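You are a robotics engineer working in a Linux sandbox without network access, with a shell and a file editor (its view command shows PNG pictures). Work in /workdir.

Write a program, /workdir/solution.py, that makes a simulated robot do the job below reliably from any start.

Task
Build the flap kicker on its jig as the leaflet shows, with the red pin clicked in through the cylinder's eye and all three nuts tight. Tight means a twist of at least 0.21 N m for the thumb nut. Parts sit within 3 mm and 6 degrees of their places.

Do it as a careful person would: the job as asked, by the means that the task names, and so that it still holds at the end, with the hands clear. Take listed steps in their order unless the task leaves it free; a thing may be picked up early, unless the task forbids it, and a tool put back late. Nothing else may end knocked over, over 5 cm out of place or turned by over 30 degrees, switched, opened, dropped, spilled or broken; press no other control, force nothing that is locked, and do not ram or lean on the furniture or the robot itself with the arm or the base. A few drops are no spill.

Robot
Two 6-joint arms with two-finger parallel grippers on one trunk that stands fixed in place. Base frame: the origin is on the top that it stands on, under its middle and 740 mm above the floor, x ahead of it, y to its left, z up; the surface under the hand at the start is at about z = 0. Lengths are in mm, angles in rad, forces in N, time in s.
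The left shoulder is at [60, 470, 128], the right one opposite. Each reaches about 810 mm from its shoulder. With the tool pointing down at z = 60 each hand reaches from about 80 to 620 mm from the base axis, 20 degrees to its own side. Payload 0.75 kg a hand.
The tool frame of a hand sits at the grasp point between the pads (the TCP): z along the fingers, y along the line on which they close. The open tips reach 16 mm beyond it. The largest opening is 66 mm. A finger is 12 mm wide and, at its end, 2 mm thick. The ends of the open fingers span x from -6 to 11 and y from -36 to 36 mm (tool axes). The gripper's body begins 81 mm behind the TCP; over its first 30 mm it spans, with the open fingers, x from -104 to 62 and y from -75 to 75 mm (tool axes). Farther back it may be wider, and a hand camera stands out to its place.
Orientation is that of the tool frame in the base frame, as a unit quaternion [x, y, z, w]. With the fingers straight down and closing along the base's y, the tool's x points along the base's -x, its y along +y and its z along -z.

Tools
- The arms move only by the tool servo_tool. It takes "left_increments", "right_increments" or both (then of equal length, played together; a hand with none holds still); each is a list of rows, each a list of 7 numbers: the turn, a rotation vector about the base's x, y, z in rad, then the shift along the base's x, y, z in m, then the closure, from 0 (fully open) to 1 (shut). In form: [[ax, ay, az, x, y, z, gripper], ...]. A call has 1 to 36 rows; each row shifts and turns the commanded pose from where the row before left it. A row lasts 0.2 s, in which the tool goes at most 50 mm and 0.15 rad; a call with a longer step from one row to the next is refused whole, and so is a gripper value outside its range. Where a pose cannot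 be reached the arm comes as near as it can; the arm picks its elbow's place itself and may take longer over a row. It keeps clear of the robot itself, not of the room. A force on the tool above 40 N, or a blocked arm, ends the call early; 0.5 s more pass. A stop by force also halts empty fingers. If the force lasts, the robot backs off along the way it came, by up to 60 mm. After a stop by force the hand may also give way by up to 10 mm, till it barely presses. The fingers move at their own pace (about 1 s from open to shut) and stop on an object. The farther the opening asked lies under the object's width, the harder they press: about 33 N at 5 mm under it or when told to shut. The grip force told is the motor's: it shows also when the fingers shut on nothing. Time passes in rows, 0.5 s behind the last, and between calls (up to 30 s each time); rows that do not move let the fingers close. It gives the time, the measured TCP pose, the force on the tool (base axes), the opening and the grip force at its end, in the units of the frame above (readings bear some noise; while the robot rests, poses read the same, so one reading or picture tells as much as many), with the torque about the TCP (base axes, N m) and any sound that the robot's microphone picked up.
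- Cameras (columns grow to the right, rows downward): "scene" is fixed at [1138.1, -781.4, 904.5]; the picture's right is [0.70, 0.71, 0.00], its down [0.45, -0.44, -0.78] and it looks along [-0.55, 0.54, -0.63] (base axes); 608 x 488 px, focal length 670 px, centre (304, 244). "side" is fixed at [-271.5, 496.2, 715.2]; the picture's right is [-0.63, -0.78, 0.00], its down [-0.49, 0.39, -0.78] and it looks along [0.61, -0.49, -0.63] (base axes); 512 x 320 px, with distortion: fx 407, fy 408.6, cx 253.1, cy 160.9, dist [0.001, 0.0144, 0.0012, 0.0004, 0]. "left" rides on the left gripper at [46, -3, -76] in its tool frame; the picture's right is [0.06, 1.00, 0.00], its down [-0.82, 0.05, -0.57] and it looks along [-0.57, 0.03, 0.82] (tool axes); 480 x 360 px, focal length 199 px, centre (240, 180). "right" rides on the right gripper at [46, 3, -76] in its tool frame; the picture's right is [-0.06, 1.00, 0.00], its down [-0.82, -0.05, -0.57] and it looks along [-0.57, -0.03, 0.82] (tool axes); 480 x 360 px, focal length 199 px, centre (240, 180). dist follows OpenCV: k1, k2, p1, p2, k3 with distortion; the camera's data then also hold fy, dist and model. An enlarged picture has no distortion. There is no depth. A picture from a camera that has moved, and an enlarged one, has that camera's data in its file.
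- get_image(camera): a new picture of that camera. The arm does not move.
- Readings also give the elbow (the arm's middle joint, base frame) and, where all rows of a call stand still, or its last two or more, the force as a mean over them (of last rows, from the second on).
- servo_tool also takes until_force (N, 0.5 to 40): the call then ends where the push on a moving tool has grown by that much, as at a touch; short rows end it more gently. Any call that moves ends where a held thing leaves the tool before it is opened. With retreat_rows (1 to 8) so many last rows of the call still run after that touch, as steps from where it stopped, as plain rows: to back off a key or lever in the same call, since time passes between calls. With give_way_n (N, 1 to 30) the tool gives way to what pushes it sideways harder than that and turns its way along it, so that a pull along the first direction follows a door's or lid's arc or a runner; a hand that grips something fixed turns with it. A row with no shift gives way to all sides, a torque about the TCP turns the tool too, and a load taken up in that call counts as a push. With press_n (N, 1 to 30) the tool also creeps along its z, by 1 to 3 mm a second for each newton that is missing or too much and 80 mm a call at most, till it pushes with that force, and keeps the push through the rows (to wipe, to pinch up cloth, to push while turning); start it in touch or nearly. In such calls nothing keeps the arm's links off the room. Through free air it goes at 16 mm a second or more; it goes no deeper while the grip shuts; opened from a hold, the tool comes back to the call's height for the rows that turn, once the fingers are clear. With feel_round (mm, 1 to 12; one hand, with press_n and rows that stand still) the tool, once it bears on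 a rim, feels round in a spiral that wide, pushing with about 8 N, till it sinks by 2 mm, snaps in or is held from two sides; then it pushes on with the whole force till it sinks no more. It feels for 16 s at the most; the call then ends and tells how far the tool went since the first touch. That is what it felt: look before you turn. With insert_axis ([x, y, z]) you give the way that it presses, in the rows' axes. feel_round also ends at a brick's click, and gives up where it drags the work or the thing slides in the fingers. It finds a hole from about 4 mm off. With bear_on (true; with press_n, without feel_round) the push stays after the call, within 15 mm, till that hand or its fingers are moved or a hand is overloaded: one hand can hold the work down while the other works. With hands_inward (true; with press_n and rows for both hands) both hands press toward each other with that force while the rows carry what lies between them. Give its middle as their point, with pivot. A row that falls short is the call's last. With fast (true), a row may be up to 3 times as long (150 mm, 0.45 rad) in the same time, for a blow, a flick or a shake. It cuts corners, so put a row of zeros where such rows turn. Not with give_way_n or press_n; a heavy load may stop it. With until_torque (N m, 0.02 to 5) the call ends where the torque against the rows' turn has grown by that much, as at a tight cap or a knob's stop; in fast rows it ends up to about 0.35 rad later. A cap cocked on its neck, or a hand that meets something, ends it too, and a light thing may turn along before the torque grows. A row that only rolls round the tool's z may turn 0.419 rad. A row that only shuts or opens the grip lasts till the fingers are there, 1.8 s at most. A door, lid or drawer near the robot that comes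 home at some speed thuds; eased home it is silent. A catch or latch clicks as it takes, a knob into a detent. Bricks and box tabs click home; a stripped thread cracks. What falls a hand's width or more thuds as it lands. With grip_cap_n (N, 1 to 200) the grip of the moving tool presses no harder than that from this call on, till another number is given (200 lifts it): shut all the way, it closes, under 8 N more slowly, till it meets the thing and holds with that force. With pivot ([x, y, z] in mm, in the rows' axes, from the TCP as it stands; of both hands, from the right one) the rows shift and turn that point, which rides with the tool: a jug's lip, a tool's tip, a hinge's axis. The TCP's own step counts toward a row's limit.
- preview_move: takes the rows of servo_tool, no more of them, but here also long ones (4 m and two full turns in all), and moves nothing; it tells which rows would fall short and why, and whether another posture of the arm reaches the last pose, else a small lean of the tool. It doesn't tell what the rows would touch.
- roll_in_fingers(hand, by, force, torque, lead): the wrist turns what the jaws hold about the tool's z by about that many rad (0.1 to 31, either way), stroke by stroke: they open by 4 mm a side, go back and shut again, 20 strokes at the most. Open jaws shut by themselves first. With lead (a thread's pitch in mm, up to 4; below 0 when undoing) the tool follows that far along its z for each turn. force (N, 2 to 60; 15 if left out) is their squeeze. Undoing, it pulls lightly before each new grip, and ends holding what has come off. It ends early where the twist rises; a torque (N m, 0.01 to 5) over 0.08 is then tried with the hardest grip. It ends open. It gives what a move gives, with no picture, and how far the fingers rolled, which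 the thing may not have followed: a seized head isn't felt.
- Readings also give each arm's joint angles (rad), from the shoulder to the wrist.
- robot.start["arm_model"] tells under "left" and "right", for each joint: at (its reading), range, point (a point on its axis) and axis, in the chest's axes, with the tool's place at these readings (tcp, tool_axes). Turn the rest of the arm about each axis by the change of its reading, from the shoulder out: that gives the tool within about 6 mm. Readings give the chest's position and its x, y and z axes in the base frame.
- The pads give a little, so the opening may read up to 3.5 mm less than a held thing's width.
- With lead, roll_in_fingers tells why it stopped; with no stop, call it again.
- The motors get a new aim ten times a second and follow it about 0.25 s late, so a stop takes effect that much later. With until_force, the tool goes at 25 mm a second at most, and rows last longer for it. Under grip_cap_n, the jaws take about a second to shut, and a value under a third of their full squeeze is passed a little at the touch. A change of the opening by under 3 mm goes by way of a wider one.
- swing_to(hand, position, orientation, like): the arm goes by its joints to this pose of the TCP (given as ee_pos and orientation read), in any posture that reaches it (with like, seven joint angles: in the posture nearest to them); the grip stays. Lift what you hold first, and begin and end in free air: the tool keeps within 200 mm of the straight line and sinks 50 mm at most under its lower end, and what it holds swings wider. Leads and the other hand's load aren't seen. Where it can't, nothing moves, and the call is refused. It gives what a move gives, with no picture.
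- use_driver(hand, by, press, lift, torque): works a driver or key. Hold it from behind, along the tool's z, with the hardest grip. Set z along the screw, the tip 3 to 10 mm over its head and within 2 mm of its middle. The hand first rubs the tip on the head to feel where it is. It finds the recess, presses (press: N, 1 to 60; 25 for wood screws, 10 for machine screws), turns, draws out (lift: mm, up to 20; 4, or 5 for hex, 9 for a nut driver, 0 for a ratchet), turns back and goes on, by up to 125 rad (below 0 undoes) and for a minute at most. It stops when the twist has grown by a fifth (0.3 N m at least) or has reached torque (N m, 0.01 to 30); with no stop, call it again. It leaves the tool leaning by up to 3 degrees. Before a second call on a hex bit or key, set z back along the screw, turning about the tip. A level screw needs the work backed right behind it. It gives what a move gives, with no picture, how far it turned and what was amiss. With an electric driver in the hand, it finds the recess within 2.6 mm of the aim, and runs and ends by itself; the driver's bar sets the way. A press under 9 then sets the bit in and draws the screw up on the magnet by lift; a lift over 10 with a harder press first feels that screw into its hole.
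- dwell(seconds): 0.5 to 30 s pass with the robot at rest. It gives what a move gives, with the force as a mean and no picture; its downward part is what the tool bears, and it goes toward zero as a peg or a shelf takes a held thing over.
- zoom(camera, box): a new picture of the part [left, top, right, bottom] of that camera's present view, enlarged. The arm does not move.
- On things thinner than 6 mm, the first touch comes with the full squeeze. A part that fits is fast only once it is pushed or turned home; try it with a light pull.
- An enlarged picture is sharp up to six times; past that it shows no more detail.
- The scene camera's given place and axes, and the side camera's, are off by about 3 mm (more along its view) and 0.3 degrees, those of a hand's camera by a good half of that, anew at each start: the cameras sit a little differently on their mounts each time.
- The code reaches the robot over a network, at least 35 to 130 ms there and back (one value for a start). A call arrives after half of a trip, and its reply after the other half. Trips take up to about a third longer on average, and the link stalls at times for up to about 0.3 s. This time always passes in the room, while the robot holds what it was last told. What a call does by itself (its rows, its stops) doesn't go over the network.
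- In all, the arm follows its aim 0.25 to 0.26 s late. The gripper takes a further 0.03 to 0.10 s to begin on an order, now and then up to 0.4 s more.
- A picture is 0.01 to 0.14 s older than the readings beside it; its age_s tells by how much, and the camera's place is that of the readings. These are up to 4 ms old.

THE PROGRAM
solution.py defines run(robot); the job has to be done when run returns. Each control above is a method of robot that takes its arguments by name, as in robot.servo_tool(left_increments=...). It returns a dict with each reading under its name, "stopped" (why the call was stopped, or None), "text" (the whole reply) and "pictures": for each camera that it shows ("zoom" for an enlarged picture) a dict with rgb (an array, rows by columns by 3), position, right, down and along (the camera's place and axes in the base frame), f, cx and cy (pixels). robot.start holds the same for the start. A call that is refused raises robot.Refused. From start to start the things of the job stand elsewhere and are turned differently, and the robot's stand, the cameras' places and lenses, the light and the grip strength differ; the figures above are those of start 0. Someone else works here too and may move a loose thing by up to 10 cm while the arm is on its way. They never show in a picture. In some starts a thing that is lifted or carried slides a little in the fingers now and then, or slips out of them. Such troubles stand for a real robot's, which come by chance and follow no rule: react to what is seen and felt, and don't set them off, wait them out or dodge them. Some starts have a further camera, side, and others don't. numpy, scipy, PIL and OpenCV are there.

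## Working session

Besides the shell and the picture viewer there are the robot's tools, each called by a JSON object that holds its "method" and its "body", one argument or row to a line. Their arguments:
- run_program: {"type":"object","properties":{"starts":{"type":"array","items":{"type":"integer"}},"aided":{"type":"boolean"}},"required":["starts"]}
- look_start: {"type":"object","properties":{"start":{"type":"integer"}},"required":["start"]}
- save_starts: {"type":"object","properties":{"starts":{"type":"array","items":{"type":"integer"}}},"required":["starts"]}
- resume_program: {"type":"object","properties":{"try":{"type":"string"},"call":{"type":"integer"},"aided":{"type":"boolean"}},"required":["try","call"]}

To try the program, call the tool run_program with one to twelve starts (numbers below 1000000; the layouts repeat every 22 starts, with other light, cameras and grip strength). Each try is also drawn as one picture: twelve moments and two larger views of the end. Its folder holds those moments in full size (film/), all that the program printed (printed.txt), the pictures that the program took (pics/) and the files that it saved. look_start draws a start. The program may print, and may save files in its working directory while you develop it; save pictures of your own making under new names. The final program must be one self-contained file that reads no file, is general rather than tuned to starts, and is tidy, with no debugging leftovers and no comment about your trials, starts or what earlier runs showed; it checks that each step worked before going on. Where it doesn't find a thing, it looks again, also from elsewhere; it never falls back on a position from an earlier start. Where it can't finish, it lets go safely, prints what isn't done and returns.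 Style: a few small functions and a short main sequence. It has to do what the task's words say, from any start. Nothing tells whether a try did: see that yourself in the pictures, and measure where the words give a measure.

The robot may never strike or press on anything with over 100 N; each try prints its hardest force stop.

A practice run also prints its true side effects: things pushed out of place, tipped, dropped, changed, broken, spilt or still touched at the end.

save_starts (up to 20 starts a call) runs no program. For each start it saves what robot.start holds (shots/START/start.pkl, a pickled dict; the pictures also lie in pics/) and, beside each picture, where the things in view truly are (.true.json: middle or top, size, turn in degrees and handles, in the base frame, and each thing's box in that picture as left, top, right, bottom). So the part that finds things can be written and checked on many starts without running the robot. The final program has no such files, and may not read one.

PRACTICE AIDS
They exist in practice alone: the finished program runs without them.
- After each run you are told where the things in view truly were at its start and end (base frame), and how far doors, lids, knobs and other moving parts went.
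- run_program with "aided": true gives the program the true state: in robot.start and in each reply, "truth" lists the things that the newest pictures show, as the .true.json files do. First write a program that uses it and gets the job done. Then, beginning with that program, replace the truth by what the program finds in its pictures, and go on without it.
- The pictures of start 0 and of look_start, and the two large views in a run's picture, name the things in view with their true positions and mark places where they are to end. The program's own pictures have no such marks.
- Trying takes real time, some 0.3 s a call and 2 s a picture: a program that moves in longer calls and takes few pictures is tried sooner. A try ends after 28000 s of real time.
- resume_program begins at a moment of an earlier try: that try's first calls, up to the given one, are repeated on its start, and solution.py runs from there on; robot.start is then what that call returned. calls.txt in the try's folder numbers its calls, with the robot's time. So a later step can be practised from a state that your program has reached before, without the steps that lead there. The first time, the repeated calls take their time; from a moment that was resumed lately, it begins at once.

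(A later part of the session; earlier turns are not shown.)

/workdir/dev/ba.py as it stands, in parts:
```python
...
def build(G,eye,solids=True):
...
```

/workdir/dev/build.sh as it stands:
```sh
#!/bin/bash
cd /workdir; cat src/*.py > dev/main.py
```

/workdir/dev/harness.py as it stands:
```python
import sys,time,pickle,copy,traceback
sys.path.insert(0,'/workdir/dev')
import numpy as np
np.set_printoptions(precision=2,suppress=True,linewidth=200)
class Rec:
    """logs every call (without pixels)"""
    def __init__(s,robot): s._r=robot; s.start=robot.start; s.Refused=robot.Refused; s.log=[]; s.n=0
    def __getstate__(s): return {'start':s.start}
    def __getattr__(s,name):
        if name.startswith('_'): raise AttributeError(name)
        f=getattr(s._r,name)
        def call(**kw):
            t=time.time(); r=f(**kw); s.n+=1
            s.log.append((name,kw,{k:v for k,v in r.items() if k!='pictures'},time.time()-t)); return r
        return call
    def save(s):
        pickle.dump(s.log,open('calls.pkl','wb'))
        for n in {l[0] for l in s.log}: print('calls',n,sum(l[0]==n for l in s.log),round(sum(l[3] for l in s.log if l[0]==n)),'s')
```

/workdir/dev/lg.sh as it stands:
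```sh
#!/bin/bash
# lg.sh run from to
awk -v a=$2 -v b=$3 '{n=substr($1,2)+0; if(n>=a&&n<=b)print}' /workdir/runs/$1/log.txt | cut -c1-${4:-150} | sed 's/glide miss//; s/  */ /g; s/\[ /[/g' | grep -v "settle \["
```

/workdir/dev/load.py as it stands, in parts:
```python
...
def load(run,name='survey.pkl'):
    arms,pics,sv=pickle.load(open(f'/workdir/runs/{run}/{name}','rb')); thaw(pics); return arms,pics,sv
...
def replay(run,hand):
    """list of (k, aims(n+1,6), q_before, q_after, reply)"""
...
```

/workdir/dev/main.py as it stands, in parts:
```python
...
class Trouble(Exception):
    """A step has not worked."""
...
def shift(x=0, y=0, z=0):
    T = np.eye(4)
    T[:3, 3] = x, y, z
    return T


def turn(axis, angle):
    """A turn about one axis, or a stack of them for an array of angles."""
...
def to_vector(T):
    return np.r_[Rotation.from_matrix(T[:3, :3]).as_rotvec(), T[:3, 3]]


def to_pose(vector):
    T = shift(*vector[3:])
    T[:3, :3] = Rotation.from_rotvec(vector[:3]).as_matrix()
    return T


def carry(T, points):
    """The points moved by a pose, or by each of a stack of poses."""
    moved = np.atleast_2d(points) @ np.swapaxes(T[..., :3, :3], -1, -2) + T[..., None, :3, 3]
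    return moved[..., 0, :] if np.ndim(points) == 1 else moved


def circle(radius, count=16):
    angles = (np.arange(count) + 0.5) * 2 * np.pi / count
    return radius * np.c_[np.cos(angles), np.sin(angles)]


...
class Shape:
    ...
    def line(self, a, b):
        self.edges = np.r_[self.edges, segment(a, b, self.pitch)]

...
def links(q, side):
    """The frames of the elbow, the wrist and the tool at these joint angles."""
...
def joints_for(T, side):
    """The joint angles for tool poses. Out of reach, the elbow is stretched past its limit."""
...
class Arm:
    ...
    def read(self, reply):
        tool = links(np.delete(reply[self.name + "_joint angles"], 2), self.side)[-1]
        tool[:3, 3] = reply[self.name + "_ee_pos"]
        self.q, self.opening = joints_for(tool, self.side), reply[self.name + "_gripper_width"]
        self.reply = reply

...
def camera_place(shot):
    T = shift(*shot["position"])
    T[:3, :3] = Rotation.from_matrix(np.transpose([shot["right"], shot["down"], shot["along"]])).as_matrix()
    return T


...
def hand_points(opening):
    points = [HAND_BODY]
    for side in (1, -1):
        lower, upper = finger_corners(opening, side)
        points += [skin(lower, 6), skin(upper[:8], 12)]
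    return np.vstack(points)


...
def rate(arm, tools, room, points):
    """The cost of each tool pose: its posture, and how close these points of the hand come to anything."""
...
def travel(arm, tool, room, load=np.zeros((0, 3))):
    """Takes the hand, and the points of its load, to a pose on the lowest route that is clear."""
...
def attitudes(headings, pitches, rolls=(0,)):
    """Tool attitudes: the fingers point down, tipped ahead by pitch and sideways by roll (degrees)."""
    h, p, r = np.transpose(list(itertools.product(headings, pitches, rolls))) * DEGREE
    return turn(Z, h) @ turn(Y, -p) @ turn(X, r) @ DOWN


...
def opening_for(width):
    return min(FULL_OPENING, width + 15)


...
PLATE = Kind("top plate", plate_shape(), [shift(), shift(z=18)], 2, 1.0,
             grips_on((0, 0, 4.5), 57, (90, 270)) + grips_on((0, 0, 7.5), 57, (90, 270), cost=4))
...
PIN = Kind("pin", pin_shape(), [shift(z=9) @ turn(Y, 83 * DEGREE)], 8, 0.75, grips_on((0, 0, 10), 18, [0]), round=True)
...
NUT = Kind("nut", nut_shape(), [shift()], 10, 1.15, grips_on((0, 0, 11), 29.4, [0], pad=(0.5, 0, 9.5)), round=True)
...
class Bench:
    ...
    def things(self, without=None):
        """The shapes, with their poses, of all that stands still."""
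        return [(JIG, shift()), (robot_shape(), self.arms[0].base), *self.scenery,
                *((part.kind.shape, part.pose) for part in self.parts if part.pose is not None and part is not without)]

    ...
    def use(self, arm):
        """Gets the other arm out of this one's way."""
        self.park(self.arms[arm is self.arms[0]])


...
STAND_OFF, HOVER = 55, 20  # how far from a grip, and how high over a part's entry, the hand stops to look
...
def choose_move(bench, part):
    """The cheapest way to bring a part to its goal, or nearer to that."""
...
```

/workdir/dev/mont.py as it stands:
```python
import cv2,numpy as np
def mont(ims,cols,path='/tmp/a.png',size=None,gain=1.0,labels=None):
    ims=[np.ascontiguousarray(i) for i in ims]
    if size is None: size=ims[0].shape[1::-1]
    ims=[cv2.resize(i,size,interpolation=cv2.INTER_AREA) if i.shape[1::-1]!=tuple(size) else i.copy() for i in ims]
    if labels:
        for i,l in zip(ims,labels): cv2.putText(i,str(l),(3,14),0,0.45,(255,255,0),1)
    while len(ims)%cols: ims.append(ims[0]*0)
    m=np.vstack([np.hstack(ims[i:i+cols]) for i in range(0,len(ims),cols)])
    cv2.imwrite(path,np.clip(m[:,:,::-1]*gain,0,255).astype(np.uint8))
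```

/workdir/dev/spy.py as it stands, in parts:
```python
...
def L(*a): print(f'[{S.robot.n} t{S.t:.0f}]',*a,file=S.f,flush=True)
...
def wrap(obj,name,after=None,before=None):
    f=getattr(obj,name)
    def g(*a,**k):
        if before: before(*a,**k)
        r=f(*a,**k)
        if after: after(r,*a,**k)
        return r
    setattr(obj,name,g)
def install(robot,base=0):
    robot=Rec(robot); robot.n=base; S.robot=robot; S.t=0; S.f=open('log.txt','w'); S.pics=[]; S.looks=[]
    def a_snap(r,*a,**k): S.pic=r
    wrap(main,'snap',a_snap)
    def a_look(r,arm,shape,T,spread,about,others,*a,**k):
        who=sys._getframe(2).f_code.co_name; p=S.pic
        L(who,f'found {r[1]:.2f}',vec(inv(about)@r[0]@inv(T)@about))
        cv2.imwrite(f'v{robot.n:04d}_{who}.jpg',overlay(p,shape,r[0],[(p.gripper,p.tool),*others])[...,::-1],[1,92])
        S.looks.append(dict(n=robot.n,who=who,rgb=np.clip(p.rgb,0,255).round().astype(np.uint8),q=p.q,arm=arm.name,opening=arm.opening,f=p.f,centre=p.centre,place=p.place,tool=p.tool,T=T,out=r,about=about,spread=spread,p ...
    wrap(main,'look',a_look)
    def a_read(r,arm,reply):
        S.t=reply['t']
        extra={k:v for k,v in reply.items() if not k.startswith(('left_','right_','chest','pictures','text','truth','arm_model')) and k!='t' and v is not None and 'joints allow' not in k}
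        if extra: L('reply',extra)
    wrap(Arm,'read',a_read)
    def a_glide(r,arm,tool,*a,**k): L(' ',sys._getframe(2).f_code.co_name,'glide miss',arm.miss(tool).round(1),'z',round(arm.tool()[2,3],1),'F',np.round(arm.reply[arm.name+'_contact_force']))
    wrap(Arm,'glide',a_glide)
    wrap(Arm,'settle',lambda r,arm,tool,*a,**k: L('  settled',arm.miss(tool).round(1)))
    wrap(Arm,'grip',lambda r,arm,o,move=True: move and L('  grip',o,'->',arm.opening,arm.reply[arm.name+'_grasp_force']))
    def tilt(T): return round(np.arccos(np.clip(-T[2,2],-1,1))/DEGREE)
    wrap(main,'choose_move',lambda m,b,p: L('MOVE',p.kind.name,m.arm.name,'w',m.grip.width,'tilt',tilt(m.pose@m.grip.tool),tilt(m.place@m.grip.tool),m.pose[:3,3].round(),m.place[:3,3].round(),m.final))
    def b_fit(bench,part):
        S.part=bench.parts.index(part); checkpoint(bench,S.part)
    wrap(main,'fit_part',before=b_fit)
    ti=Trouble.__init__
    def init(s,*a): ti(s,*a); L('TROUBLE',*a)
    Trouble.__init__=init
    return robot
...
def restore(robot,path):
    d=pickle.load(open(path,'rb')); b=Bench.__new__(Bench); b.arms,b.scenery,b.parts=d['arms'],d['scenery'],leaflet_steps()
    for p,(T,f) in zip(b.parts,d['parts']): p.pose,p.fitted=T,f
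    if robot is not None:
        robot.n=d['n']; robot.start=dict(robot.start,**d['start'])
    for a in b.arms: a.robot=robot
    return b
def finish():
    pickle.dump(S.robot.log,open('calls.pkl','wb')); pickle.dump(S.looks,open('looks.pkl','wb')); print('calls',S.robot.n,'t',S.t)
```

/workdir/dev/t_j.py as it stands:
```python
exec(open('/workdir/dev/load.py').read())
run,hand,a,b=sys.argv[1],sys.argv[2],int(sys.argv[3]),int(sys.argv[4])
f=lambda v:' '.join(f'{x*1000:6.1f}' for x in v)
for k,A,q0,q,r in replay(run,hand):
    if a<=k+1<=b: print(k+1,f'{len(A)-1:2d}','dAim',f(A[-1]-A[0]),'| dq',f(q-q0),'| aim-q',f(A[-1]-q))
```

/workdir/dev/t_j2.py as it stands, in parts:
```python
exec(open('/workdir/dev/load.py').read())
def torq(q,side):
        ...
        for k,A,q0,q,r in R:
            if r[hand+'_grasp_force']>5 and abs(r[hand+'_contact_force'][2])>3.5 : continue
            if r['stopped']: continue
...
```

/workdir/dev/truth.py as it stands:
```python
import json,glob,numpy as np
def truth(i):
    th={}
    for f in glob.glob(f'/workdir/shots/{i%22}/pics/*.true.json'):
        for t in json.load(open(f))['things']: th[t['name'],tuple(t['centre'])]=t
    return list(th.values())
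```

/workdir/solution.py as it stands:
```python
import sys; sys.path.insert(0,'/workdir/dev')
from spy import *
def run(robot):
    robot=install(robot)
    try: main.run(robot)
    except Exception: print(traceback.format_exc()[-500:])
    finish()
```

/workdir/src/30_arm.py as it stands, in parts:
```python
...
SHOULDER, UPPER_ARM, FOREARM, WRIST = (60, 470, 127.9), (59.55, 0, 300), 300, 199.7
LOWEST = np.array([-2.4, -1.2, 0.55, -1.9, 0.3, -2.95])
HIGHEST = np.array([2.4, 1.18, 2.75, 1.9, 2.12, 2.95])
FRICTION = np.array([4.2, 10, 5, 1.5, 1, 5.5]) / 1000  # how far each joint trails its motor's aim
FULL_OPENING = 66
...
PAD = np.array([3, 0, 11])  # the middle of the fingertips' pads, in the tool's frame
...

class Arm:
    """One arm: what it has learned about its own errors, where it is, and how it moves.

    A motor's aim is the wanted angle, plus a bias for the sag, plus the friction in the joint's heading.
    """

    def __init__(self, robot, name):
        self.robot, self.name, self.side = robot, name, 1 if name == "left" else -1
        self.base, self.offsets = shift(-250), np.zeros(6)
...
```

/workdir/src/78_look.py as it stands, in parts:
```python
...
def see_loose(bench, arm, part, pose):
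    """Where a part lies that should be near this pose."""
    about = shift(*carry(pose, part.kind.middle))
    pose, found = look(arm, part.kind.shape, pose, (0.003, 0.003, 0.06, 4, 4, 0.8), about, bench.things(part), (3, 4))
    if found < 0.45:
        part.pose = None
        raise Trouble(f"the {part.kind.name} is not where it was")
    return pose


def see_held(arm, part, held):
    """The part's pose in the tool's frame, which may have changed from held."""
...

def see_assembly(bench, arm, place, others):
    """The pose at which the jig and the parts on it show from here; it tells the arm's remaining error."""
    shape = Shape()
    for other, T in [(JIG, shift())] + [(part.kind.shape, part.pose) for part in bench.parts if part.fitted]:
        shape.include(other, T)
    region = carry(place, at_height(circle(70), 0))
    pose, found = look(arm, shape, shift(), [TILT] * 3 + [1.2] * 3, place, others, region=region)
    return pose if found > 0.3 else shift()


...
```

View /tmp/m.png

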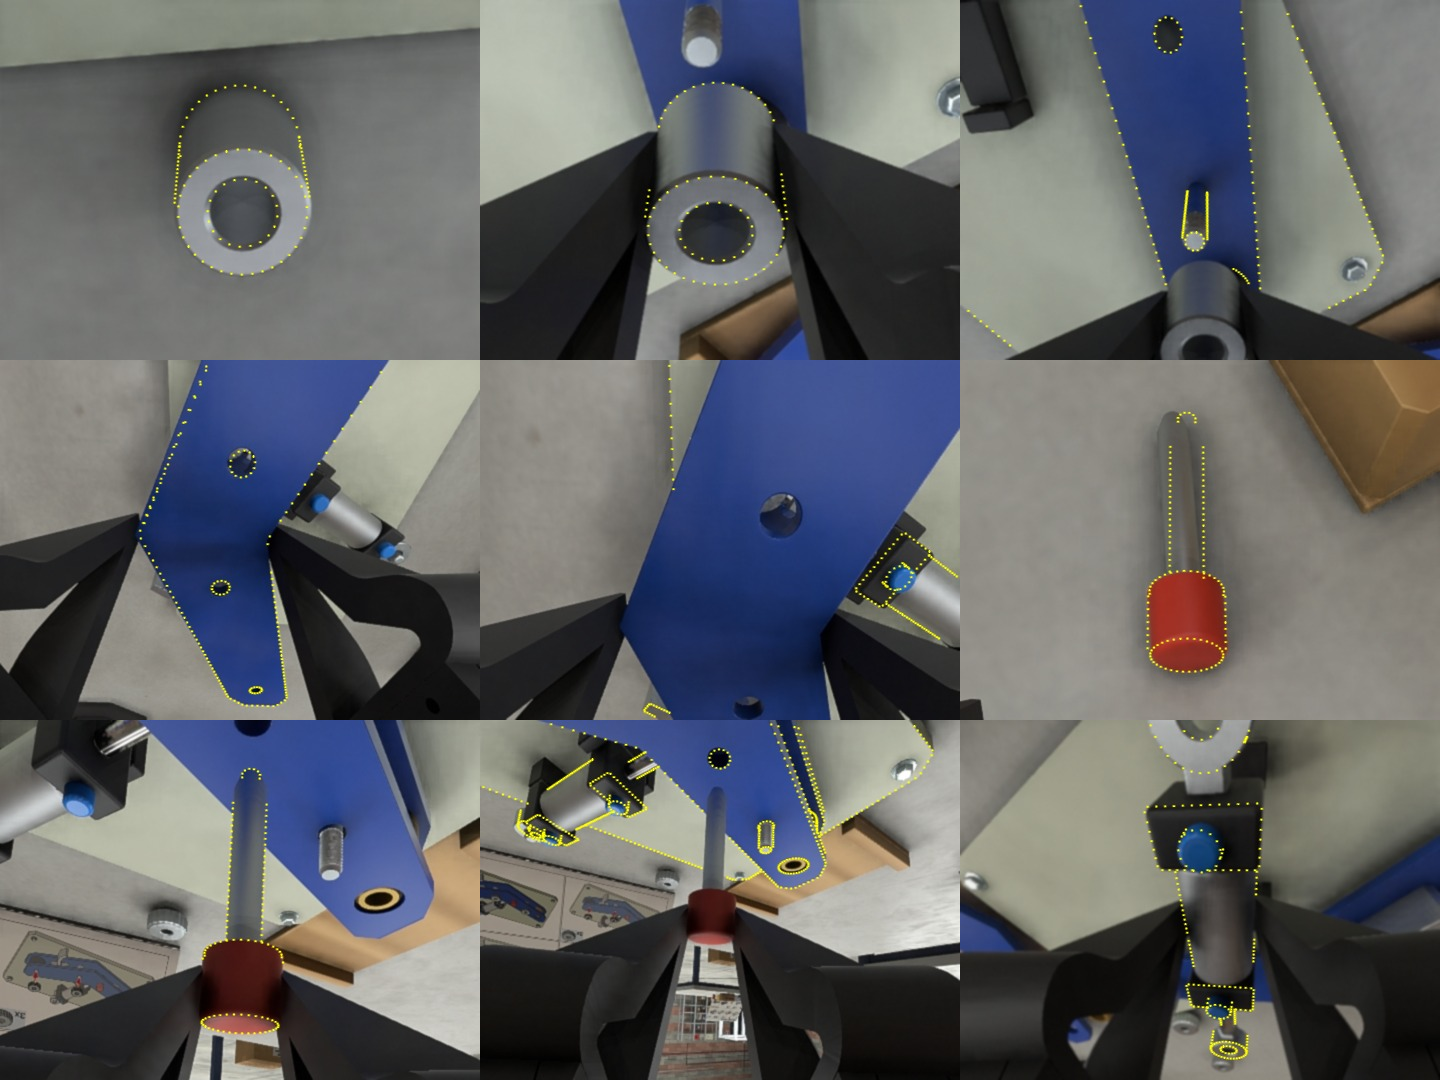

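```bash
cd /workdir; dev/lg.sh 015_start0 100 125; python3 dev/t_j.py 015_start0 right 79 122
```

```text
[101 t183] settled [-0.2 -2.3 -0.8]
[102 t184] lower [0.7 1.2 7.5] z 101.0 F [1. 2. 10.]
[103 t186] insert [0.3 0.2 -3.6] z 107.9 F [-0. -0. -5.]
[104 t186] see_held found 0.86 rot [-0.01 0.03 0. ] xyz [-0.02 0. 0.03]
[105 t186] see_assembly found 0.94 rot [-0. 0.01 -0.02] xyz [-0.04 -0.16 -0.63]
[110 t190] settled [-0.2 0.1 -2.1]
[111 t192] lower [-0.2 0.2 2.4] z 95.8 F [1. 4. 2.]
[112 t193] lower [-0.4 -0.5 4.8] z 87.2 F [2. 2. 2.]
[113 t195] insert [-1.1 -2.3 -1.7] z 109.8 F [0. 0. -4.]
[114 t195] see_held found 0.87 rot [-0.02 0. 0. ] xyz [0.01 -0. -0.03]
[115 t195] see_assembly found 0.94 rot [-0.03 -0.02 -0.01] xyz [-0.19 -0.18 -0.44]
[120 t200] settled [-1.2 0. -1.9]
[121 t201] lower [1.5 4.3 8.1] z 101.7 F [3. 4. 10.]
[122 t202] insert [-0. 1.6 -1.1] z 110.4 F [0. -0. -4.]
[122 t202] TROUBLE the sleeve does not go in
79  4 dAim   -4.4    8.1   74.0   -6.0  -70.9   15.8 | dq   -0.0   -2.5   81.3   -7.0  -77.8    5.0 | aim-q   -2.2  -12.9  -10.3    0.6    2.4    7.9
80  1 dAim   -3.1    7.4   -5.1    2.8    4.8   -0.1 | dq   -1.9    4.5   -3.8    2.0    9.3    0.0 | aim-q   -3.4  -10.0  -11.6    1.4   -2.1    7.7
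81  1 dAim   -1.3    3.0   -1.8    1.0   -1.2   -0.1 | dq   -0.0    0.3   -0.1    0.0   -2.2   -0.0 | aim-q   -4.6   -7.3  -13.3    2.4   -1.0    7.7
82  1 dAim   -1.2    2.9   -1.7    1.0   -0.1   -0.1 | dq    0.1    4.1    0.1    0.0    2.8    0.0 | aim-q   -5.9   -8.5  -15.2    3.4   -3.9    7.6
83  1 dAim   -1.3    0.8   -1.8    1.0   -1.5   -0.1 | dq   -0.9    0.8    0.9   -0.0   -1.7    0.2 | aim-q   -6.3   -8.5  -17.8    4.4   -3.7    7.3
84  4 dAim   -0.9   24.8   30.0    0.9  -37.3    0.2 | dq   -3.2   10.2    0.0    5.0  -24.2    3.8 | aim-q   -4.0    6.0   12.2    0.4  -16.7    3.7
85  5 dAim    0.1  -25.9  -59.7    0.1   57.5   -0.6 | dq   -0.9   12.6  -27.0    2.0   40.4   -0.8 | aim-q   -3.0  -32.4  -20.5   -1.5    0.4    3.9
88  4 dAim    4.2 -125.7  270.4  -11.3 -287.8    9.9 | dq    2.0 -130.1  245.5   -9.0 -268.4    8.9 | aim-q   -0.8  -28.0    4.4   -3.8  -19.0    5.0
89  1 dAim    3.3  -13.3   14.0   -5.1  -11.2   -1.7 | dq    1.8  -11.4   21.6   -4.9  -24.2   -0.2 | aim-q    0.6  -29.9   -3.1   -4.0   -6.0    3.5
90  1 dAim    1.4   -3.8   -0.8   -1.1    4.1   -1.1 | dq    0.2   -0.1    0.3   -2.0    1.8    0.2 | aim-q    1.8  -33.6   -4.2   -3.1   -3.7    2.1
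91  1 dAim    1.3   -3.8   -0.9   -0.1    3.2   -1.2 | dq    0.1   -6.1   -0.2   -1.0    5.3    0.0 | aim-q    3.0  -31.2   -4.9   -2.2   -5.8    0.9
92  1 dAim    1.3   -0.7   -0.8    0.4    0.5   -1.2 | dq    0.2    1.1   -2.8   -2.0    6.7   -1.9 | aim-q    4.1  -33.0   -3.0    0.2  -12.0    1.6
93  4 dAim    1.1   27.7   26.1    1.0  -37.2    0.5 | dq    1.7   -3.2   20.4    2.2  -35.2   -1.3 | aim-q    3.5   -2.1    2.7   -1.1  -13.9    3.4
94  5 dAim    0.1  -32.8  -49.1    0.5   53.9   -1.2 | dq    0.8   -1.5  -35.1    2.8   45.6    0.9 | aim-q    2.8  -33.5  -11.3   -3.3   -5.6    1.2
97  1 dAim    0.4   -4.5   37.8   -1.7  -35.3    1.2 | dq    0.2    1.9   13.6    0.0  -22.5   -0.0 | aim-q    3.0  -39.8   12.9   -5.1  -18.4    2.4
98  1 dAim    0.0   -5.6   11.5   -2.7   -6.5    0.4 | dq   -0.5   -8.1   20.4   -6.9  -18.3   -1.4 | aim-q    3.5  -37.4    3.9   -0.9   -6.6    4.1
99  1 dAim    0.3    0.0   -2.0    1.5    4.5    1.0 | dq    0.1   -4.1    5.4   -0.0   -2.3    1.2 | aim-q    3.7  -33.2   -3.5    0.7    0.3    3.9
100  1 dAim    0.2    2.1   -4.7    1.5    5.7    0.4 | dq    0.3    0.1   -0.6    4.9   11.5    0.3 | aim-q    3.5  -31.3   -7.6   -2.7   -5.5    4.0
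101  1 dAim    0.0    2.0   -4.4   -0.9   -0.1    0.2 | dq   -0.3   -0.6    1.0   -5.0   -1.4   -0.1 | aim-q    3.9  -28.7  -13.1    1.4   -4.1    4.3
102  4 dAim    0.2   31.4   20.3    1.2  -33.7    1.2 | dq   -0.6    7.2    2.4    5.2  -21.7   -0.8 | aim-q    4.6   -4.5    4.9   -2.6  -16.2    6.3
103  5 dAim    0.1  -33.1  -48.8    0.6   53.9   -1.3 | dq    1.1   -0.0  -25.3   -3.3   37.4    3.2 | aim-q    3.6  -37.6  -18.7    1.2    0.3    1.7
106  2 dAim    0.5   24.7   22.8   -0.5  -19.9    1.1 | dq   -0.6    1.4   -0.2    0.2  -12.2   -0.9 | aim-q    4.7  -14.3    4.3    0.5   -7.3    3.7
107  1 dAim    0.7   -2.3    8.7    0.5   -1.8   -0.2 | dq    0.8    0.3    6.5    1.8    0.2    0.9 | aim-q    4.5  -16.9    6.6   -0.9   -9.3    2.6
108  1 dAim    0.1   -1.8    3.0   -0.6   -1.4   -0.6 | dq    0.1   -0.3    1.5   -0.1   -1.2    0.2 | aim-q    4.5  -18.4    8.1   -1.4   -9.5    1.8
109  1 dAim    0.0   -1.7    2.2   -0.5   -0.8   -0.7 | dq   -0.1    0.8    3.2    0.1   -1.1   -0.2 | aim-q    4.7  -21.0    7.1   -2.0   -9.2    1.3
110  1 dAim    0.1   -2.1    0.6   -0.6   -0.2   -0.6 | dq    0.2   -0.0    0.7   -0.1   -0.7    0.2 | aim-q    4.6  -23.0    7.0   -2.5   -8.8    0.5
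111  4 dAim   -0.0    7.0   25.5   -0.9  -34.2    0.2 | dq   -0.0   -0.7   28.2    0.0  -36.6   -0.1 | aim-q    4.6  -15.4    4.3   -3.5   -6.4    0.7
112  4 dAim   -0.0    9.6   21.3   -0.4  -30.9    0.8 | dq   -0.5    1.7   27.2    0.1  -32.9   -0.5 | aim-q    5.0   -7.5   -1.5   -4.0   -4.5    2.1
113  8 dAim    0.1  -42.7  -70.1    1.0   84.8  -13.2 | dq    1.7  -14.0  -55.5   -4.0   84.4   -3.1 | aim-q    3.5  -36.2  -16.2    1.0   -4.1   -7.9
116  1 dAim    0.3   23.0   24.8   -1.2  -20.2    0.9 | dq   -0.7   -2.6   15.8    0.1  -22.3   -2.7 | aim-q    4.5  -10.6   -7.2   -0.3   -2.1   -4.4
117  1 dAim   -0.1    7.3   -9.8    1.2    4.7    3.8 | dq    0.1   -0.8    3.2   -0.1   -3.4    0.3 | aim-q    4.3   -2.5  -20.2    0.9    6.0   -0.8
118  1 dAim   -0.1    5.6   -8.6    0.9    5.1    2.6 | dq    0.1    7.5   -6.2    0.1    7.7   -0.2 | aim-q    4.1   -4.4  -22.6    1.7    3.4    1.9
119  1 dAim   -0.2    1.8   -5.5    0.8    1.2    2.7 | dq    0.1    8.5  -13.4   -0.1    9.9    0.2 | aim-q    3.8  -11.0  -14.8    2.6   -5.3    4.4
120  1 dAim   -0.2   -2.4    1.2    0.9   -3.7    2.6 | dq    0.4    0.7   -1.7    4.9   -0.9    0.6 | aim-q    3.2  -14.0  -11.8   -1.4   -8.2    6.4
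121  4 dAim   -0.5    6.4   27.3   -2.0  -37.7    3.2 | dq    0.4    1.1    9.5   -5.0  -36.5    2.3 | aim-q    2.3   -8.8    6.1    1.7   -9.3    7.3
122  5 dAim    0.1  -33.1  -48.8    0.6   53.8   -1.4 | dq    0.1   -5.0  -24.2    2.0   46.2    0.9 | aim-q    2.3  -36.9  -18.5    0.2   -1.7    5.0
```

```bash
cd /workdir; cat > dev/t_j3.py <<'E'
exec(open('/workdir/dev/load.py').read())
def torq(q,side):
    a1=q[1]; a2=q[1]+q[2]; e=59.55*np.cos(a1)+300*np.sin(a1); w=300*np.sin(a2)
    T=links(q,side)[-1]; r=(turn(Z,side*q[0])@T)[0,2]*200
    return e/300,w/300,r/200
def fb(aim,q,side,mask=(1,1,1)):
    Ta,Tq=links(aim,side)[-1],links(q,side)[-1]; e=(Ta-Tq)[:3,3]*mask
    return (joints_for(shift(*e*0.1)@Ta,side)-aim)*1e4
D=[]
for run in sys.argv[1:]:
  for hand in('left','right'):
    side=1 if hand=='left' else -1
    for k,A,q0,q,r in replay(run,hand):
        if r['stopped'] or abs(A[-1]-q).max()>0.06: continue
        if abs(r[hand+'_contact_force'][2])>4.6 or (r[hand+'_grasp_force']>5 and r[hand+'_contact_force'][2]>3.1): continue
        if abs(A[-1]-A[0]).max()<1e-5: continue
        D.append((A,q0,q,side))
for j in(0,1,2,3,4):
  for slow in(1,0):
    F=[];y=[]
    for A,q0,q,side in D:
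        d=q[j]-q0[j]; fast=abs(np.diff(A,axis=0)).max()>0.045
        if fast==slow: continue
        if abs(d)<0.004: continue
        h=np.sign(d) if slow else np.sign(A[-1,j]-A[-3,j]) if len(A)>2 else np.sign(d)
        e,w,t=torq(q,side); g=[0,e+0.6*w+0.12*t,0.6*w+0.12*t,0,t,0][j]
        F.append([1,h,g if j in(1,4) else 0,fb(A[-1],q,side)[j],fb(A[0],q0,side)[j]]); y.append((A[-1,j]-q[j])*1000)
    F=np.array(F);y=np.array(y); s=f'j{j} slow{slow} n{len(y)}'
    for cols in([0,1,2],[0,1,2,3],[0,1,2,4]):
        c=np.linalg.lstsq(F[:,cols],y,rcond=None)[0]; s+=f' | {c.round(2)} sd {np.std(y-F[:,cols]@c):.1f}'
    print(s.replace('  ',' ').replace('  ',' '))
E
python3 dev/t_j3.py 015_start0 015_start2 015_start3
```

```text
j0 slow1 n32 | [-0.69 3.16 0. ] sd 2.1 | [-0.31 1.52 0. 0.48] sd 1.7 | [-0.6 2.99 0. 0.1 ] sd 2.1
j0 slow0 n78 | [-1.1 2.74 0. ] sd 4.8 | [-0.29 0.38 0. 0.91] sd 2.3 | [-1.15 2.76 0. -0.05] sd 4.8
j1 slow1 n136 | [-11.36 11.66 -6.38] sd 4.3 | [-11.56 11.66 -6.17 -0.01] sd 4.3 | [-9.99 11.6 -7.88 0.07] sd 4.3
j1 slow0 n82 | [ -0.09 8.44 -16.05] sd 5.3 | [ 0.05 8.42 -16.3 0.02] sd 5.3 | [ -0.07 8.44 -16.01 -0.01] sd 5.3
j2 slow1 n172 | [-12.5 7.34 0. ] sd 7.6 | [-5.69 3.93 0. 0.11] sd 6.9 | [-10.4 7.12 0.  0.05] sd 7.4
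j2 slow0 n83 | [-8.91 6.58 0. ] sd 5.6 | [-7.85 6.26 0. 0.02] sd 5.5 | [-7.95 7.14 0. 0.03] sd 5.5
j3 slow1 n63 | [-0.89 1.06 0. ] sd 4.6 | [-0.73 0.96 0. -0.22] sd 4.6 | [-0.75 0.87 0. -0.32] sd 4.6
j3 slow0 n71 | [0.38 2.78 0. ] sd 4.3 | [ 0.54 2.39 0. -0.2 ] sd 4.1 | [ 0.39 2.76 0. -0.03] sd 4.3
j4 slow1 n195 | [ 0.62 1.02 -9.61] sd 5.0 | [ -2.27 -0.22 -14.3 0.07] sd 4.8 | [ 0.12 1.03 -10.96 0.02] sd 5.0
j4 slow0 n83 | [-0.56 2.54 -4.49] sd 4.6 | [ 0.01 2.52 -3.9 -0.02] sd 4.5 | [-0.18 2.46 -4.57 -0.01] sd 4.6
```

```bash
cd /workdir; ls runs | tail -8 | tr '\n' ' '; python3 dev/t_j.py $(ls runs | grep 014 | head -1) right 30 92 | cut -c1-175 | awk '{printf "%s | %s %s %s | dq %s %s %s %s %s | e %s %s %s %s %s\n",$1,$4,$5,$6,$12,$13,$14,$15,$16,$20,$21,$22,$23,$24}'
```

```text
013_start1 013_start3 013_start4 014_start3 014_start4 015_start0 015_start2 015_start3 30 | 0.0 0.0 0.0 | dq -0.1 -1.2 1.0 2.0 11.1 | e 1.8 -10.5 -11.9 2.4 -2.0
31 | 3.0 4.0 -0.0 | dq 0.6 0.9 -1.7 -0.1 -2.2 | e 4.2 -7.4 -10.1 2.5 0.1
32 | 3.0 4.0 -0.0 | dq 0.6 6.2 -2.8 2.9 4.6 | e 6.5 -9.6 -7.3 -0.4 -4.5
33 | 3.0 4.0 0.0 | dq 4.6 -1.1 2.6 0.1 -5.6 | e 4.9 -4.5 -10.0 -0.4 1.1
34 | 3.0 4.0 -0.0 | dq 4.3 6.8 1.1 -1.0 -0.9 | e 3.6 -7.4 -11.1 0.6 2.0
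35 | 3.0 4.0 0.0 | dq 3.6 0.9 -0.6 0.2 -0.2 | e 3.0 -4.2 -10.5 0.4 2.3
36 | 3.0 4.0 -0.0 | dq 2.1 3.0 0.2 -0.0 -6.2 | e 3.9 -3.2 -10.7 0.4 8.5
37 | 3.0 4.0 0.0 | dq 1.4 7.3 1.3 -0.1 7.4 | e 5.6 -6.5 -12.1 0.5 1.1
38 | 3.0 4.0 0.0 | dq 4.2 2.0 2.2 -0.0 -5.2 | e 4.4 -4.5 -14.2 0.5 6.3
39 | 3.0 4.0 -0.0 | dq 1.1 6.7 -4.6 2.9 4.8 | e 6.4 -7.2 -9.7 -2.4 1.5
40 | -3.0 -4.0 0.0 | dq 0.7 0.7 1.3 -0.1 3.0 | e 2.7 -11.9 -11.0 -2.3 -1.5
41 | -3.0 -4.0 -0.0 | dq -0.9 -0.6 1.3 2.1 -4.6 | e 0.6 -15.3 -12.2 -4.4 3.1
42 | -3.0 -4.0 0.0 | dq 0.4 -0.2 -0.1 -2.0 5.3 | e -2.8 -19.1 -12.1 -2.4 -2.2
43 | -3.0 -4.0 0.0 | dq -0.7 0.5 -1.9 -1.9 -1.6 | e -5.0 -23.6 -10.3 -0.5 -0.6
44 | -3.0 -4.0 -0.0 | dq -7.0 -0.3 0.1 2.0 0.2 | e -1.1 -27.3 -10.4 -2.5 -0.8
45 | -3.0 -4.0 0.0 | dq -1.2 -0.7 0.9 1.9 2.8 | e -2.9 -30.6 -11.3 -4.4 -3.6
46 | -3.0 -4.0 -0.0 | dq -1.9 -3.0 -2.6 -4.0 -1.5 | e -4.0 -31.6 -8.7 -0.3 -2.1
47 | -3.0 -4.0 0.0 | dq 0.1 -2.7 -0.1 -3.0 -0.2 | e -7.1 -32.9 -8.6 2.7 -1.9
48 | -3.0 -4.0 -0.0 | dq -3.8 -7.7 1.4 0.1 -2.7 | e -6.3 -29.1 -10.1 2.6 0.8
49 | -3.0 -4.0 0.0 | dq -5.1 0.8 -1.7 0.1 8.0 | e -4.2 -33.9 -8.3 2.4 -7.2
50 | -3.0 -4.0 0.0 | dq -4.0 -5.5 2.6 -0.1 -0.2 | e -3.2 -32.5 -11.0 2.6 -7.0
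51 | -3.0 -4.0 0.0 | dq -0.3 -5.3 -2.3 0.0 -4.4 | e -6.0 -31.1 -8.7 2.5 -2.6
52 | 3.0 4.0 -0.0 | dq -0.8 -1.1 1.3 2.8 -4.2 | e -2.2 -26.0 -10.0 -0.3 1.6
53 | 3.0 4.0 0.0 | dq 0.2 0.5 -0.8 -0.0 1.3 | e 0.6 -22.5 -9.2 -0.3 0.3
54 | 3.0 4.0 0.0 | dq 0.1 0.4 -1.3 0.3 0.9 | e 3.5 -19.0 -7.9 -0.5 -0.6
55 | 3.0 4.0 0.0 | dq 0.8 -0.4 0.8 1.9 1.6 | e 5.7 -14.6 -8.6 -2.4 -2.2
56 | 3.0 4.0 -0.0 | dq 1.8 0.4 -0.3 0.0 -0.1 | e 6.9 -11.0 -8.4 -2.4 -2.1
57 | 3.0 4.0 0.0 | dq 6.5 -0.1 1.0 -4.9 -2.9 | e 3.3 -6.9 -9.3 2.5 0.8
58 | 3.0 4.0 0.0 | dq 1.7 4.8 0.0 3.0 2.2 | e 4.6 -7.7 -9.4 -0.5 -1.3
59 | 3.0 4.0 0.0 | dq 1.4 0.2 0.9 2.0 -3.1 | e 6.2 -3.9 -10.3 -2.5 1.8
60 | 3.0 4.0 0.0 | dq 5.8 5.3 0.0 -2.0 0.7 | e 3.4 -5.2 -10.3 -0.5 1.1
61 | 0.0 -0.0 4.0 | dq 0.1 -0.7 2.0 -0.0 -4.3 | e 3.3 -4.5 -8.4 -0.5 5.4
62 | 0.0 0.0 4.0 | dq 0.5 4.5 1.5 -0.1 10.0 | e 2.9 -9.0 -5.9 -0.4 -4.6
63 | 0.0 0.0 4.0 | dq 0.1 -0.4 0.9 -0.0 -0.5 | e 2.8 -8.6 -2.8 -0.4 -4.0
64 | 0.0 0.0 4.0 | dq -0.3 -0.9 9.6 0.0 -8.7 | e 3.0 -7.7 -8.3 -0.5 4.6
65 | -0.0 0.0 4.0 | dq 0.3 0.2 0.1 -1.0 3.7 | e 2.8 -7.9 -4.4 0.6 0.9
66 | 0.0 0.0 4.0 | dq 0.2 -0.1 6.2 0.1 -3.1 | e 2.6 -7.8 -6.6 0.5 4.0
67 | 0.0 -0.0 4.0 | dq 0.1 2.0 2.7 3.0 1.3 | e 2.5 -9.8 -5.3 -2.5 2.7
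68 | -0.0 0.0 4.0 | dq 0.5 -2.0 5.3 -2.0 -0.3 | e 2.0 -7.8 -6.6 -0.5 3.0
69 | 0.0 0.0 4.0 | dq 0.6 0.9 7.0 -0.1 -3.9 | e 1.4 -8.7 -9.6 -0.4 6.9
70 | 0.0 0.0 -4.0 | dq 0.1 -0.6 1.1 -0.0 2.5 | e 1.3 -8.1 -14.8 -0.4 4.4
71 | 0.0 0.0 -4.0 | dq -0.2 2.1 -5.5 0.0 8.4 | e 1.5 -10.1 -13.3 -0.4 -4.0
72 | 0.0 -0.0 -4.0 | dq 0.1 0.3 -3.9 -0.0 1.5 | e 1.4 -10.5 -13.4 -0.4 -5.5
73 | -0.0 0.0 -4.0 | dq -0.3 1.1 -6.2 0.0 -0.9 | e 1.7 -11.6 -11.2 -0.4 -4.6
74 | 0.0 -0.0 -4.0 | dq 0.5 0.5 -4.1 -0.0 1.6 | e 1.2 -12.1 -11.1 -0.4 -6.2
75 | -0.0 -0.0 -4.0 | dq -0.7 -0.2 -2.3 0.1 -0.5 | e 1.9 -11.9 -12.9 -0.5 -5.6
76 | 0.0 0.0 -4.0 | dq 0.9 0.1 -4.4 -0.1 1.3 | e 1.0 -12.0 -12.5 -0.4 -6.9
77 | 0.0 -0.0 -4.0 | dq -1.3 0.1 -2.6 -0.9 -6.5 | e 2.3 -12.1 -13.9 0.5 -0.5
78 | 0.0 0.0 -4.0 | dq 1.5 1.1 -4.1 -2.2 4.0 | e 0.8 -13.2 -13.8 2.7 -4.5
79 | 0.0 0.0 -4.0 | dq -0.1 -1.3 -4.9 5.0 2.2 | e 0.9 -11.8 -12.9 -2.3 -6.7
80 | 0.0 0.0 -4.0 | dq -0.6 1.1 -1.4 -1.9 -2.6 | e 1.5 -12.9 -15.4 -0.4 -4.1
81 | -0.0 0.0 -4.0 | dq -0.2 -1.4 -2.5 0.0 -2.1 | e 1.7 -11.5 -16.9 -0.4 -2.0
82 | 0.0 -0.0 4.0 | dq 0.4 0.8 -2.9 -0.1 2.1 | e 1.3 -12.3 -10.0 -0.4 -4.1
83 | 0.0 -0.0 4.0 | dq 0.1 -0.2 3.6 -0.0 -10.4 | e 1.2 -12.1 -9.6 -0.4 6.3
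84 | 0.0 0.0 4.0 | dq -0.2 0.2 0.6 -1.0 8.1 | e 1.4 -12.4 -6.2 0.6 -1.9
85 | 0.0 -0.0 4.0 | dq 0.2 0.1 3.5 -0.0 -5.5 | e 1.2 -12.4 -5.7 0.6 3.7
86 | 0.0 0.0 4.0 | dq -0.2 -0.5 4.1 5.0 1.4 | e 1.4 -12.0 -5.8 -4.4 2.3
87 | -0.0 0.0 4.0 | dq 0.1 -0.0 2.6 -0.0 -0.6 | e 1.3 -12.0 -4.4 -4.4 2.9
88 | 0.0 0.0 4.0 | dq -0.0 1.9 -1.3 -2.0 6.4 | e 1.3 -13.9 0.9 -2.4 -3.5
89 | -0.0 0.0 4.0 | dq 0.2 -1.5 11.5 -0.0 -7.9 | e 1.1 -12.3 -6.5 -2.4 4.4
90 | 0.0 0.0 4.0 | dq 0.5 0.6 0.9 -2.0 7.5 | e 0.6 -12.9 -3.4 -0.3 -3.1
```

```bash
cd /workdir; python3 - <<'E'
p='src/30_arm.py'; s=open(p).read()
a=s.index("class Arm:")
s=s[:a]+'''def sag(q):
    """How far ahead of each joint its motor has to aim to bear the arm's weight."""
    elbow, wrist, tool = (T[X, 3] for T in links(q * (0, 1, 1, 1, 1, 1), 1))
    hand, forearm = tool - wrist, wrist - elbow + 0.3 * (tool - wrist)
    return -np.array([0, 53 * (elbow - SHOULDER[X]) + 32 * forearm, 34 * forearm, 0, 40 * hand, 0]) / 1e6


class Arm:
    """One arm: what it has learned about its own errors, where it is, and how it moves.

    A motor's aim is the wanted angle, plus the sag, a learned bias, and the friction in the joint's heading.
    """

    def __init__(self, robot, name):
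        self.robot, self.name, self.side = robot, name, 1 if name == "left" else -1
        self.base, self.offsets, self.bias = shift(-250), np.zeros(6), np.zeros(6)
        self.read(robot.start)
        self.mount = self.first_mount = inv(self.tool()) @ self.base @ camera_place(robot.start["pictures"][name])
        self.closure, self.parked = 0.0, False
        self.reset(self.q)

    def read(self, reply):
        tool = links(np.delete(reply[self.name + "_joint angles"], 2), self.side)[-1]
        tool[:3, 3] = reply[self.name + "_ee_pos"]
        self.q, self.opening = joints_for(tool, self.side), reply[self.name + "_gripper_width"]
        self.reply = reply

    def tool(self, q=None):
        return self.base @ links((self.q if q is None else q) + self.offsets, self.side)[-1]

    def joints(self, tool):
        return joints_for(inv(self.base) @ tool, self.side) - self.offsets

    def reset(self, q):
        """In free air: sets the motors' aim outright, so that it is known again."""
        tool = links(q + sag(q), self.side)[-1]
        self.read(self.robot.swing_to(hand=self.name, position=tool[:3, 3].tolist(), like=np.insert(q, 2, 0).tolist(),
                                      orientation=Rotation.from_matrix(tool[:3, :3]).as_quat().tolist()))
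        self.aim, self.heading, self.wanted = q + sag(q), np.zeros(6), self.q

    def send(self, aims, **options):
        """Leads the motors' aim through these joint angles."""
        self.parked = False
        for first in range(0, len(aims), 36):
            poses = links(np.vstack([self.aim, aims[first:first + 36]]), self.side)[-1]
            rows = [[*to_vector(b @ inv(a))[:3], *(b - a)[:3, 3] / 1000, self.closure] for a, b in zip(poses, poses[1:])]
            reply = self.robot.servo_tool(**{self.name + "_increments": np.array(rows).tolist()}, **options)
            self.read(reply)
            self.aim = aims[first:first + 36][-1]
            if reply["stopped"] or "out of reach" in reply["text"]:
                self.aim, self.heading, self.wanted = self.q, np.zeros(6), self.q
                raise Trouble(f"the {self.name} arm was stopped: {reply['stopped'] or 'out of reach'}")

    def follow(self, path, learn=0.0, **options):
        """Passes through joint angles, and takes this share of the miss at the end into the bias."""
        aims, last = [], self.q
        for q in path:
            moved = abs(q - last) > 0.0018
            self.heading, last = np.where(moved, np.sign(q - last), self.heading), np.where(moved, q, last)
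            aims.append(q + sag(q) + self.bias + self.heading * FRICTION)
        self.wanted = path[-1]
        self.send(aims, **options)
        self.bias = np.clip(self.bias + learn * (self.wanted - self.q), -0.03, 0.03)

    def go(self, *vias):
        """Moves along straight lines in joint space, easing in and out."""
        knots = np.vstack([self.q, *vias])
        dense = np.vstack([np.linspace(a, b, 20) for a, b in zip(knots, knots[1:])])
        tools = self.tool(dense)
        effort = np.maximum(norm(np.diff(tools[:, :3, 3], axis=0), axis=1) / 34,
                            norm(np.diff(tools[:, :3, :3], axis=0), axis=(1, 2)) / 0.16)
        done = np.r_[0, np.cumsum(effort + 1e-9)]
        pace = np.ones(int(done[-1]) + 4)
        pace[:2], pace[-2:] = (0.3, 0.7), (0.5, 0.2)
        self.follow(np.stack([np.interp(np.cumsum(pace) / pace.sum() * done[-1], done, q) for q in dense.T], 1), 0.4)

    def glide(self, tool, step=3, learn=0.0, **options):
        """Moves along a straight line to a pose close by, so many mm in each row."""
        start = self.tool(self.wanted)
        way = to_vector(inv(start) @ tool)
        rows = int(max(norm(way[3:]) / step, norm(way[:3]) / 0.04)) + 1
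        self.follow([self.joints(start @ to_pose(way * (k + 1) / rows)) for k in range(rows)], learn, **options)

    def approach(self, tools):
        """In free air: passes through poses on one line, and learns from each how far it trails."""
        for k, tool in enumerate(tools):
            self.glide(tool, 3 if k else 8, learn=max(0.4, 0.75 - 0.2 * k))

    def wiggle(self):
        """Circles with the wrist, whose joints have the least friction."""
        angles = np.arange(18)[:, None] * np.pi / 3
        waves = np.cos(angles * (0, 0, 0, 1, 1, 0.6) + (0, 0, 0, 0, np.pi / 2, 0)) * (0, 0, 0, 1, 1, 1.2)
        self.send([*(self.aim + np.linspace(0.007, 0.018, 18)[:, None] * waves), self.aim])

    def miss(self, tool):
        """How far the fingertips are from where this pose has them."""
        return carry(self.tool(), PAD) - carry(tool, PAD)

    def rise(self, height):
        self.go(np.clip(self.joints(shift(z=height) @ self.tool()), LOWEST - 0.1, HIGHEST + 0.05))

    def grip(self, opening, move=True):
        """Sets the fingers' opening, now or along with the next move."""
        self.closure = float(np.clip(1 - opening / FULL_OPENING, 0, 1))
        if move:
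            self.send([self.aim] * 3)


'''
s=s.replace("np.array([4.2, 10, 5, 1.5, 1, 5.5])","np.array([4, 12, 5, 1.5, 1.2, 5])")
open(p,'w').write(s)
p='src/78_look.py'; s=open(p).read()
s=s.replace("circle(70), 0))","circle(reach), 0))").replace("def see_assembly(bench, arm, place, others):","def see_assembly(bench, arm, place, others, reach=70):")
s=s.replace("about, bench.things(part), (3, 4))","about, bench.things(part), (2, 3, 4))")
open(p,'w').write(s)
p='dev/spy.py'; s=open(p).read()
s=s.replace("""    wrap(Arm,'settle',lambda r,arm,tool,*a,**k: L('  settled',arm.miss(tool).round(1)))""","""    wrap(Arm,'wiggle',lambda r,arm: L('  WIGGLE',arm.miss(arm.tool(arm.wanted)).round(1)))""")
open(p,'w').write(s)
E
cat > src/80_handling.py <<'E'
# ---------------------------------------------------------------- handling

def above(T, *heights):
    return [shift(z=height) @ T for height in heights]


def pick(bench, part, move):
    """Takes a part up; gives its pose in the tool's frame."""
    arm, grip = move.arm, move.grip
    bench.use(arm)
    arm.grip(FULL_OPENING, move=False)
    travel(arm, move.pose @ grip.tool @ shift(z=-STAND_OFF), bench.room())
    part.pose = see_loose(bench, arm, part, move.pose)
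    tool = part.pose @ grip.tool
    arm.grip(opening_for(grip.width), move=False)
    arm.approach([tool @ shift(z=-gap) for gap in (24, 9, 0)])
    x, _, z = carry(inv(arm.tool()) @ tool, PAD) - PAD
    arm.grip(0)
    if not -4.5 < arm.opening - grip.width < 2.5:
        raise Trouble(f"the fingers did not close on the {part.kind.name}")
    part.pose = None
    arm.rise(35)
    return shift(x, 0, z) @ inv(grip.tool)


def lower(arm, seat, start):
    """Lowers the hand from a height toward a pose, wiggling where it is held up; gives the height that is left."""
    height = start
    while height > -3:
        height = max(height - (6 if height > start - 12 or height < 36 else 9), -3.5)
        arm.glide(shift(z=height) @ seat)
        left = arm.miss(seat)[Z]
        if left > max(height + 4, 2.5):
            height = left - 4.5
            arm.glide(shift(z=height) @ seat)
            arm.wiggle()
            if arm.miss(seat)[Z] > left - 1.5:
                break
    return arm.miss(seat)[Z]


def release(arm, grip):
    """Opens the fingers and backs away."""
    arm.grip(min(FULL_OPENING, grip.width + 11))
    arm.wanted = arm.q
    arm.glide(arm.tool() @ shift(z=-STAND_OFF), 10, learn=0.4)


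def set_down(bench, part, move, held):
    arm = move.arm
    travel(arm, shift(z=30) @ move.place @ inv(held), bench.room(), carry(held, part.kind.skin))
    held = see_held(arm, part, held)
    seat = move.place @ inv(held)
    arm.approach(above(seat, 8))
    arm.glide(shift(z=-3) @ seat)
    part.pose = shift(*arm.miss(seat)[:2]) @ move.place
    release(arm, move.grip)


def insert(bench, part, move, held):
    """Brings a held part over its place and lowers it home."""
    arm, kind = move.arm, part.kind
    travel(arm, shift(z=part.entry + HOVER) @ move.place @ inv(held), bench.room(), carry(held, kind.skin))
    for _ in range(5):
        held = see_held(arm, part, held)
        seat = see_assembly(bench, arm, move.place, [(kind.shape, arm.tool() @ held)], 170 if kind is PLATE else 70) @ move.place @ inv(held)
        arm.approach(above(seat, part.entry + 13, part.entry + 8, part.entry + 3.5))
        if kind is NUT:
            arm.glide(shift(z=part.entry - 3) @ seat)
            arm.glide(shift(z=part.entry - 7) @ seat)
            arm.wiggle()
            return tighten(arm)
        if lower(arm, seat, part.entry + 1) < (25 if kind is PIN else 2.5):
            return
        arm.glide(shift(z=part.entry + HOVER) @ seat, 5)
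    raise Trouble(f"the {kind.name} does not go in")


def tighten(arm):
    for _ in range(5):
        reply = arm.robot.roll_in_fingers(hand=arm.name, by=31, torque=0.35, lead=1.25)
        arm.read(reply)
        print([line for line in reply["text"].splitlines() if not line.startswith(("left_", "right_", "chest")) and "joints allow" not in line], arm.tool()[:3, 3].round(1), arm.q[5].round(2), arm.opening)
        if reply["stopped"] or "twist" in reply["text"]:
            break
    arm.aim, arm.wanted = arm.q + sag(arm.q) + arm.bias, arm.q


def press_pin(bench, part):
    tools = part.goal @ shift(z=16) @ attitudes(range(0, 360, 15), [0]) @ shift(-3.4, 0, -16.4)
    room = bench.room(part)
    costs = [rate(arm, shift(z=3) @ tools, room, hand_points(0)) + 0.5 * arm.parked for arm in bench.arms]
    which, k = np.unravel_index(np.argmin(costs), np.shape(costs))
    arm, tool = bench.arms[which], tools[k]
    bench.use(arm)
    arm.grip(0, move=False)
    travel(arm, shift(z=50) @ tool, bench.room())
    arm.approach(above(tool, 38, 30))
    for height in range(26, -40, -4):
        arm.glide(shift(z=height) @ tool)
        if "click" in arm.reply["text"] or arm.reply[arm.name + "_contact_force"][Z] > 28:
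            break
    arm.glide(shift(z=40) @ tool, 8)


def fit_part(bench, part):
    for _ in range(4):
        move = choose_move(bench, part)
        held = pick(bench, part, move)
        if move.final:
            insert(bench, part, move, held)
            release(move.arm, move.grip)
            part.pose, part.fitted = part.goal, True
            if part.kind is PIN:
                press_pin(bench, part)
            return
        set_down(bench, part, move, held)


E
cat > dev/resume.py <<'E'
import sys; sys.path.insert(0,'/workdir/dev')
from spy import *
def run(robot):
    robot=install(robot)
    try:
        bench=restore(robot,'/workdir/runs/RUN/ckK.pkl')
        for part in bench.parts[FROM:TO]: main.fit_part(bench,part)
    except Exception: print(traceback.format_exc()[-400:])
    finish()
E
cp solution.py dev/whole.py
cat > dev/res.sh <<'E'
#!/bin/bash
# res.sh run k to : solution.py resumes at checkpoint k
cd /workdir; dev/build.sh; sed "s/RUN/$1/; s/ckK/ck$2/; s/FROM/$2/; s/TO/$3/" dev/resume.py > solution.py; grep "CHECKPOINT $2\$" runs/$1/log.txt
E
chmod +x dev/res.sh; dev/res.sh 015_start3 7 9; sed -i 's/^        for part in bench.parts/        for a in bench.arms: a.bias=0*a.bias\n&/' solution.py; sed -n '254,257p' runs/015_start3/calls.txt | cut -c1-100; python3 -c "
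import sys; sys.path.insert(0,'dev'); from spy import *; print(sag(np.array([0,.3,1.2,0,1.6,0]))*1000)"
```

```text
[255 t379] CHECKPOINT 7
254 377.0 s servo_tool
255 378.8 s servo_tool
256 386.4 s servo_tool
257 386.4 s zoom
[ -0.   -17.37 -10.26  -0.    -0.33  -0.  ]
```

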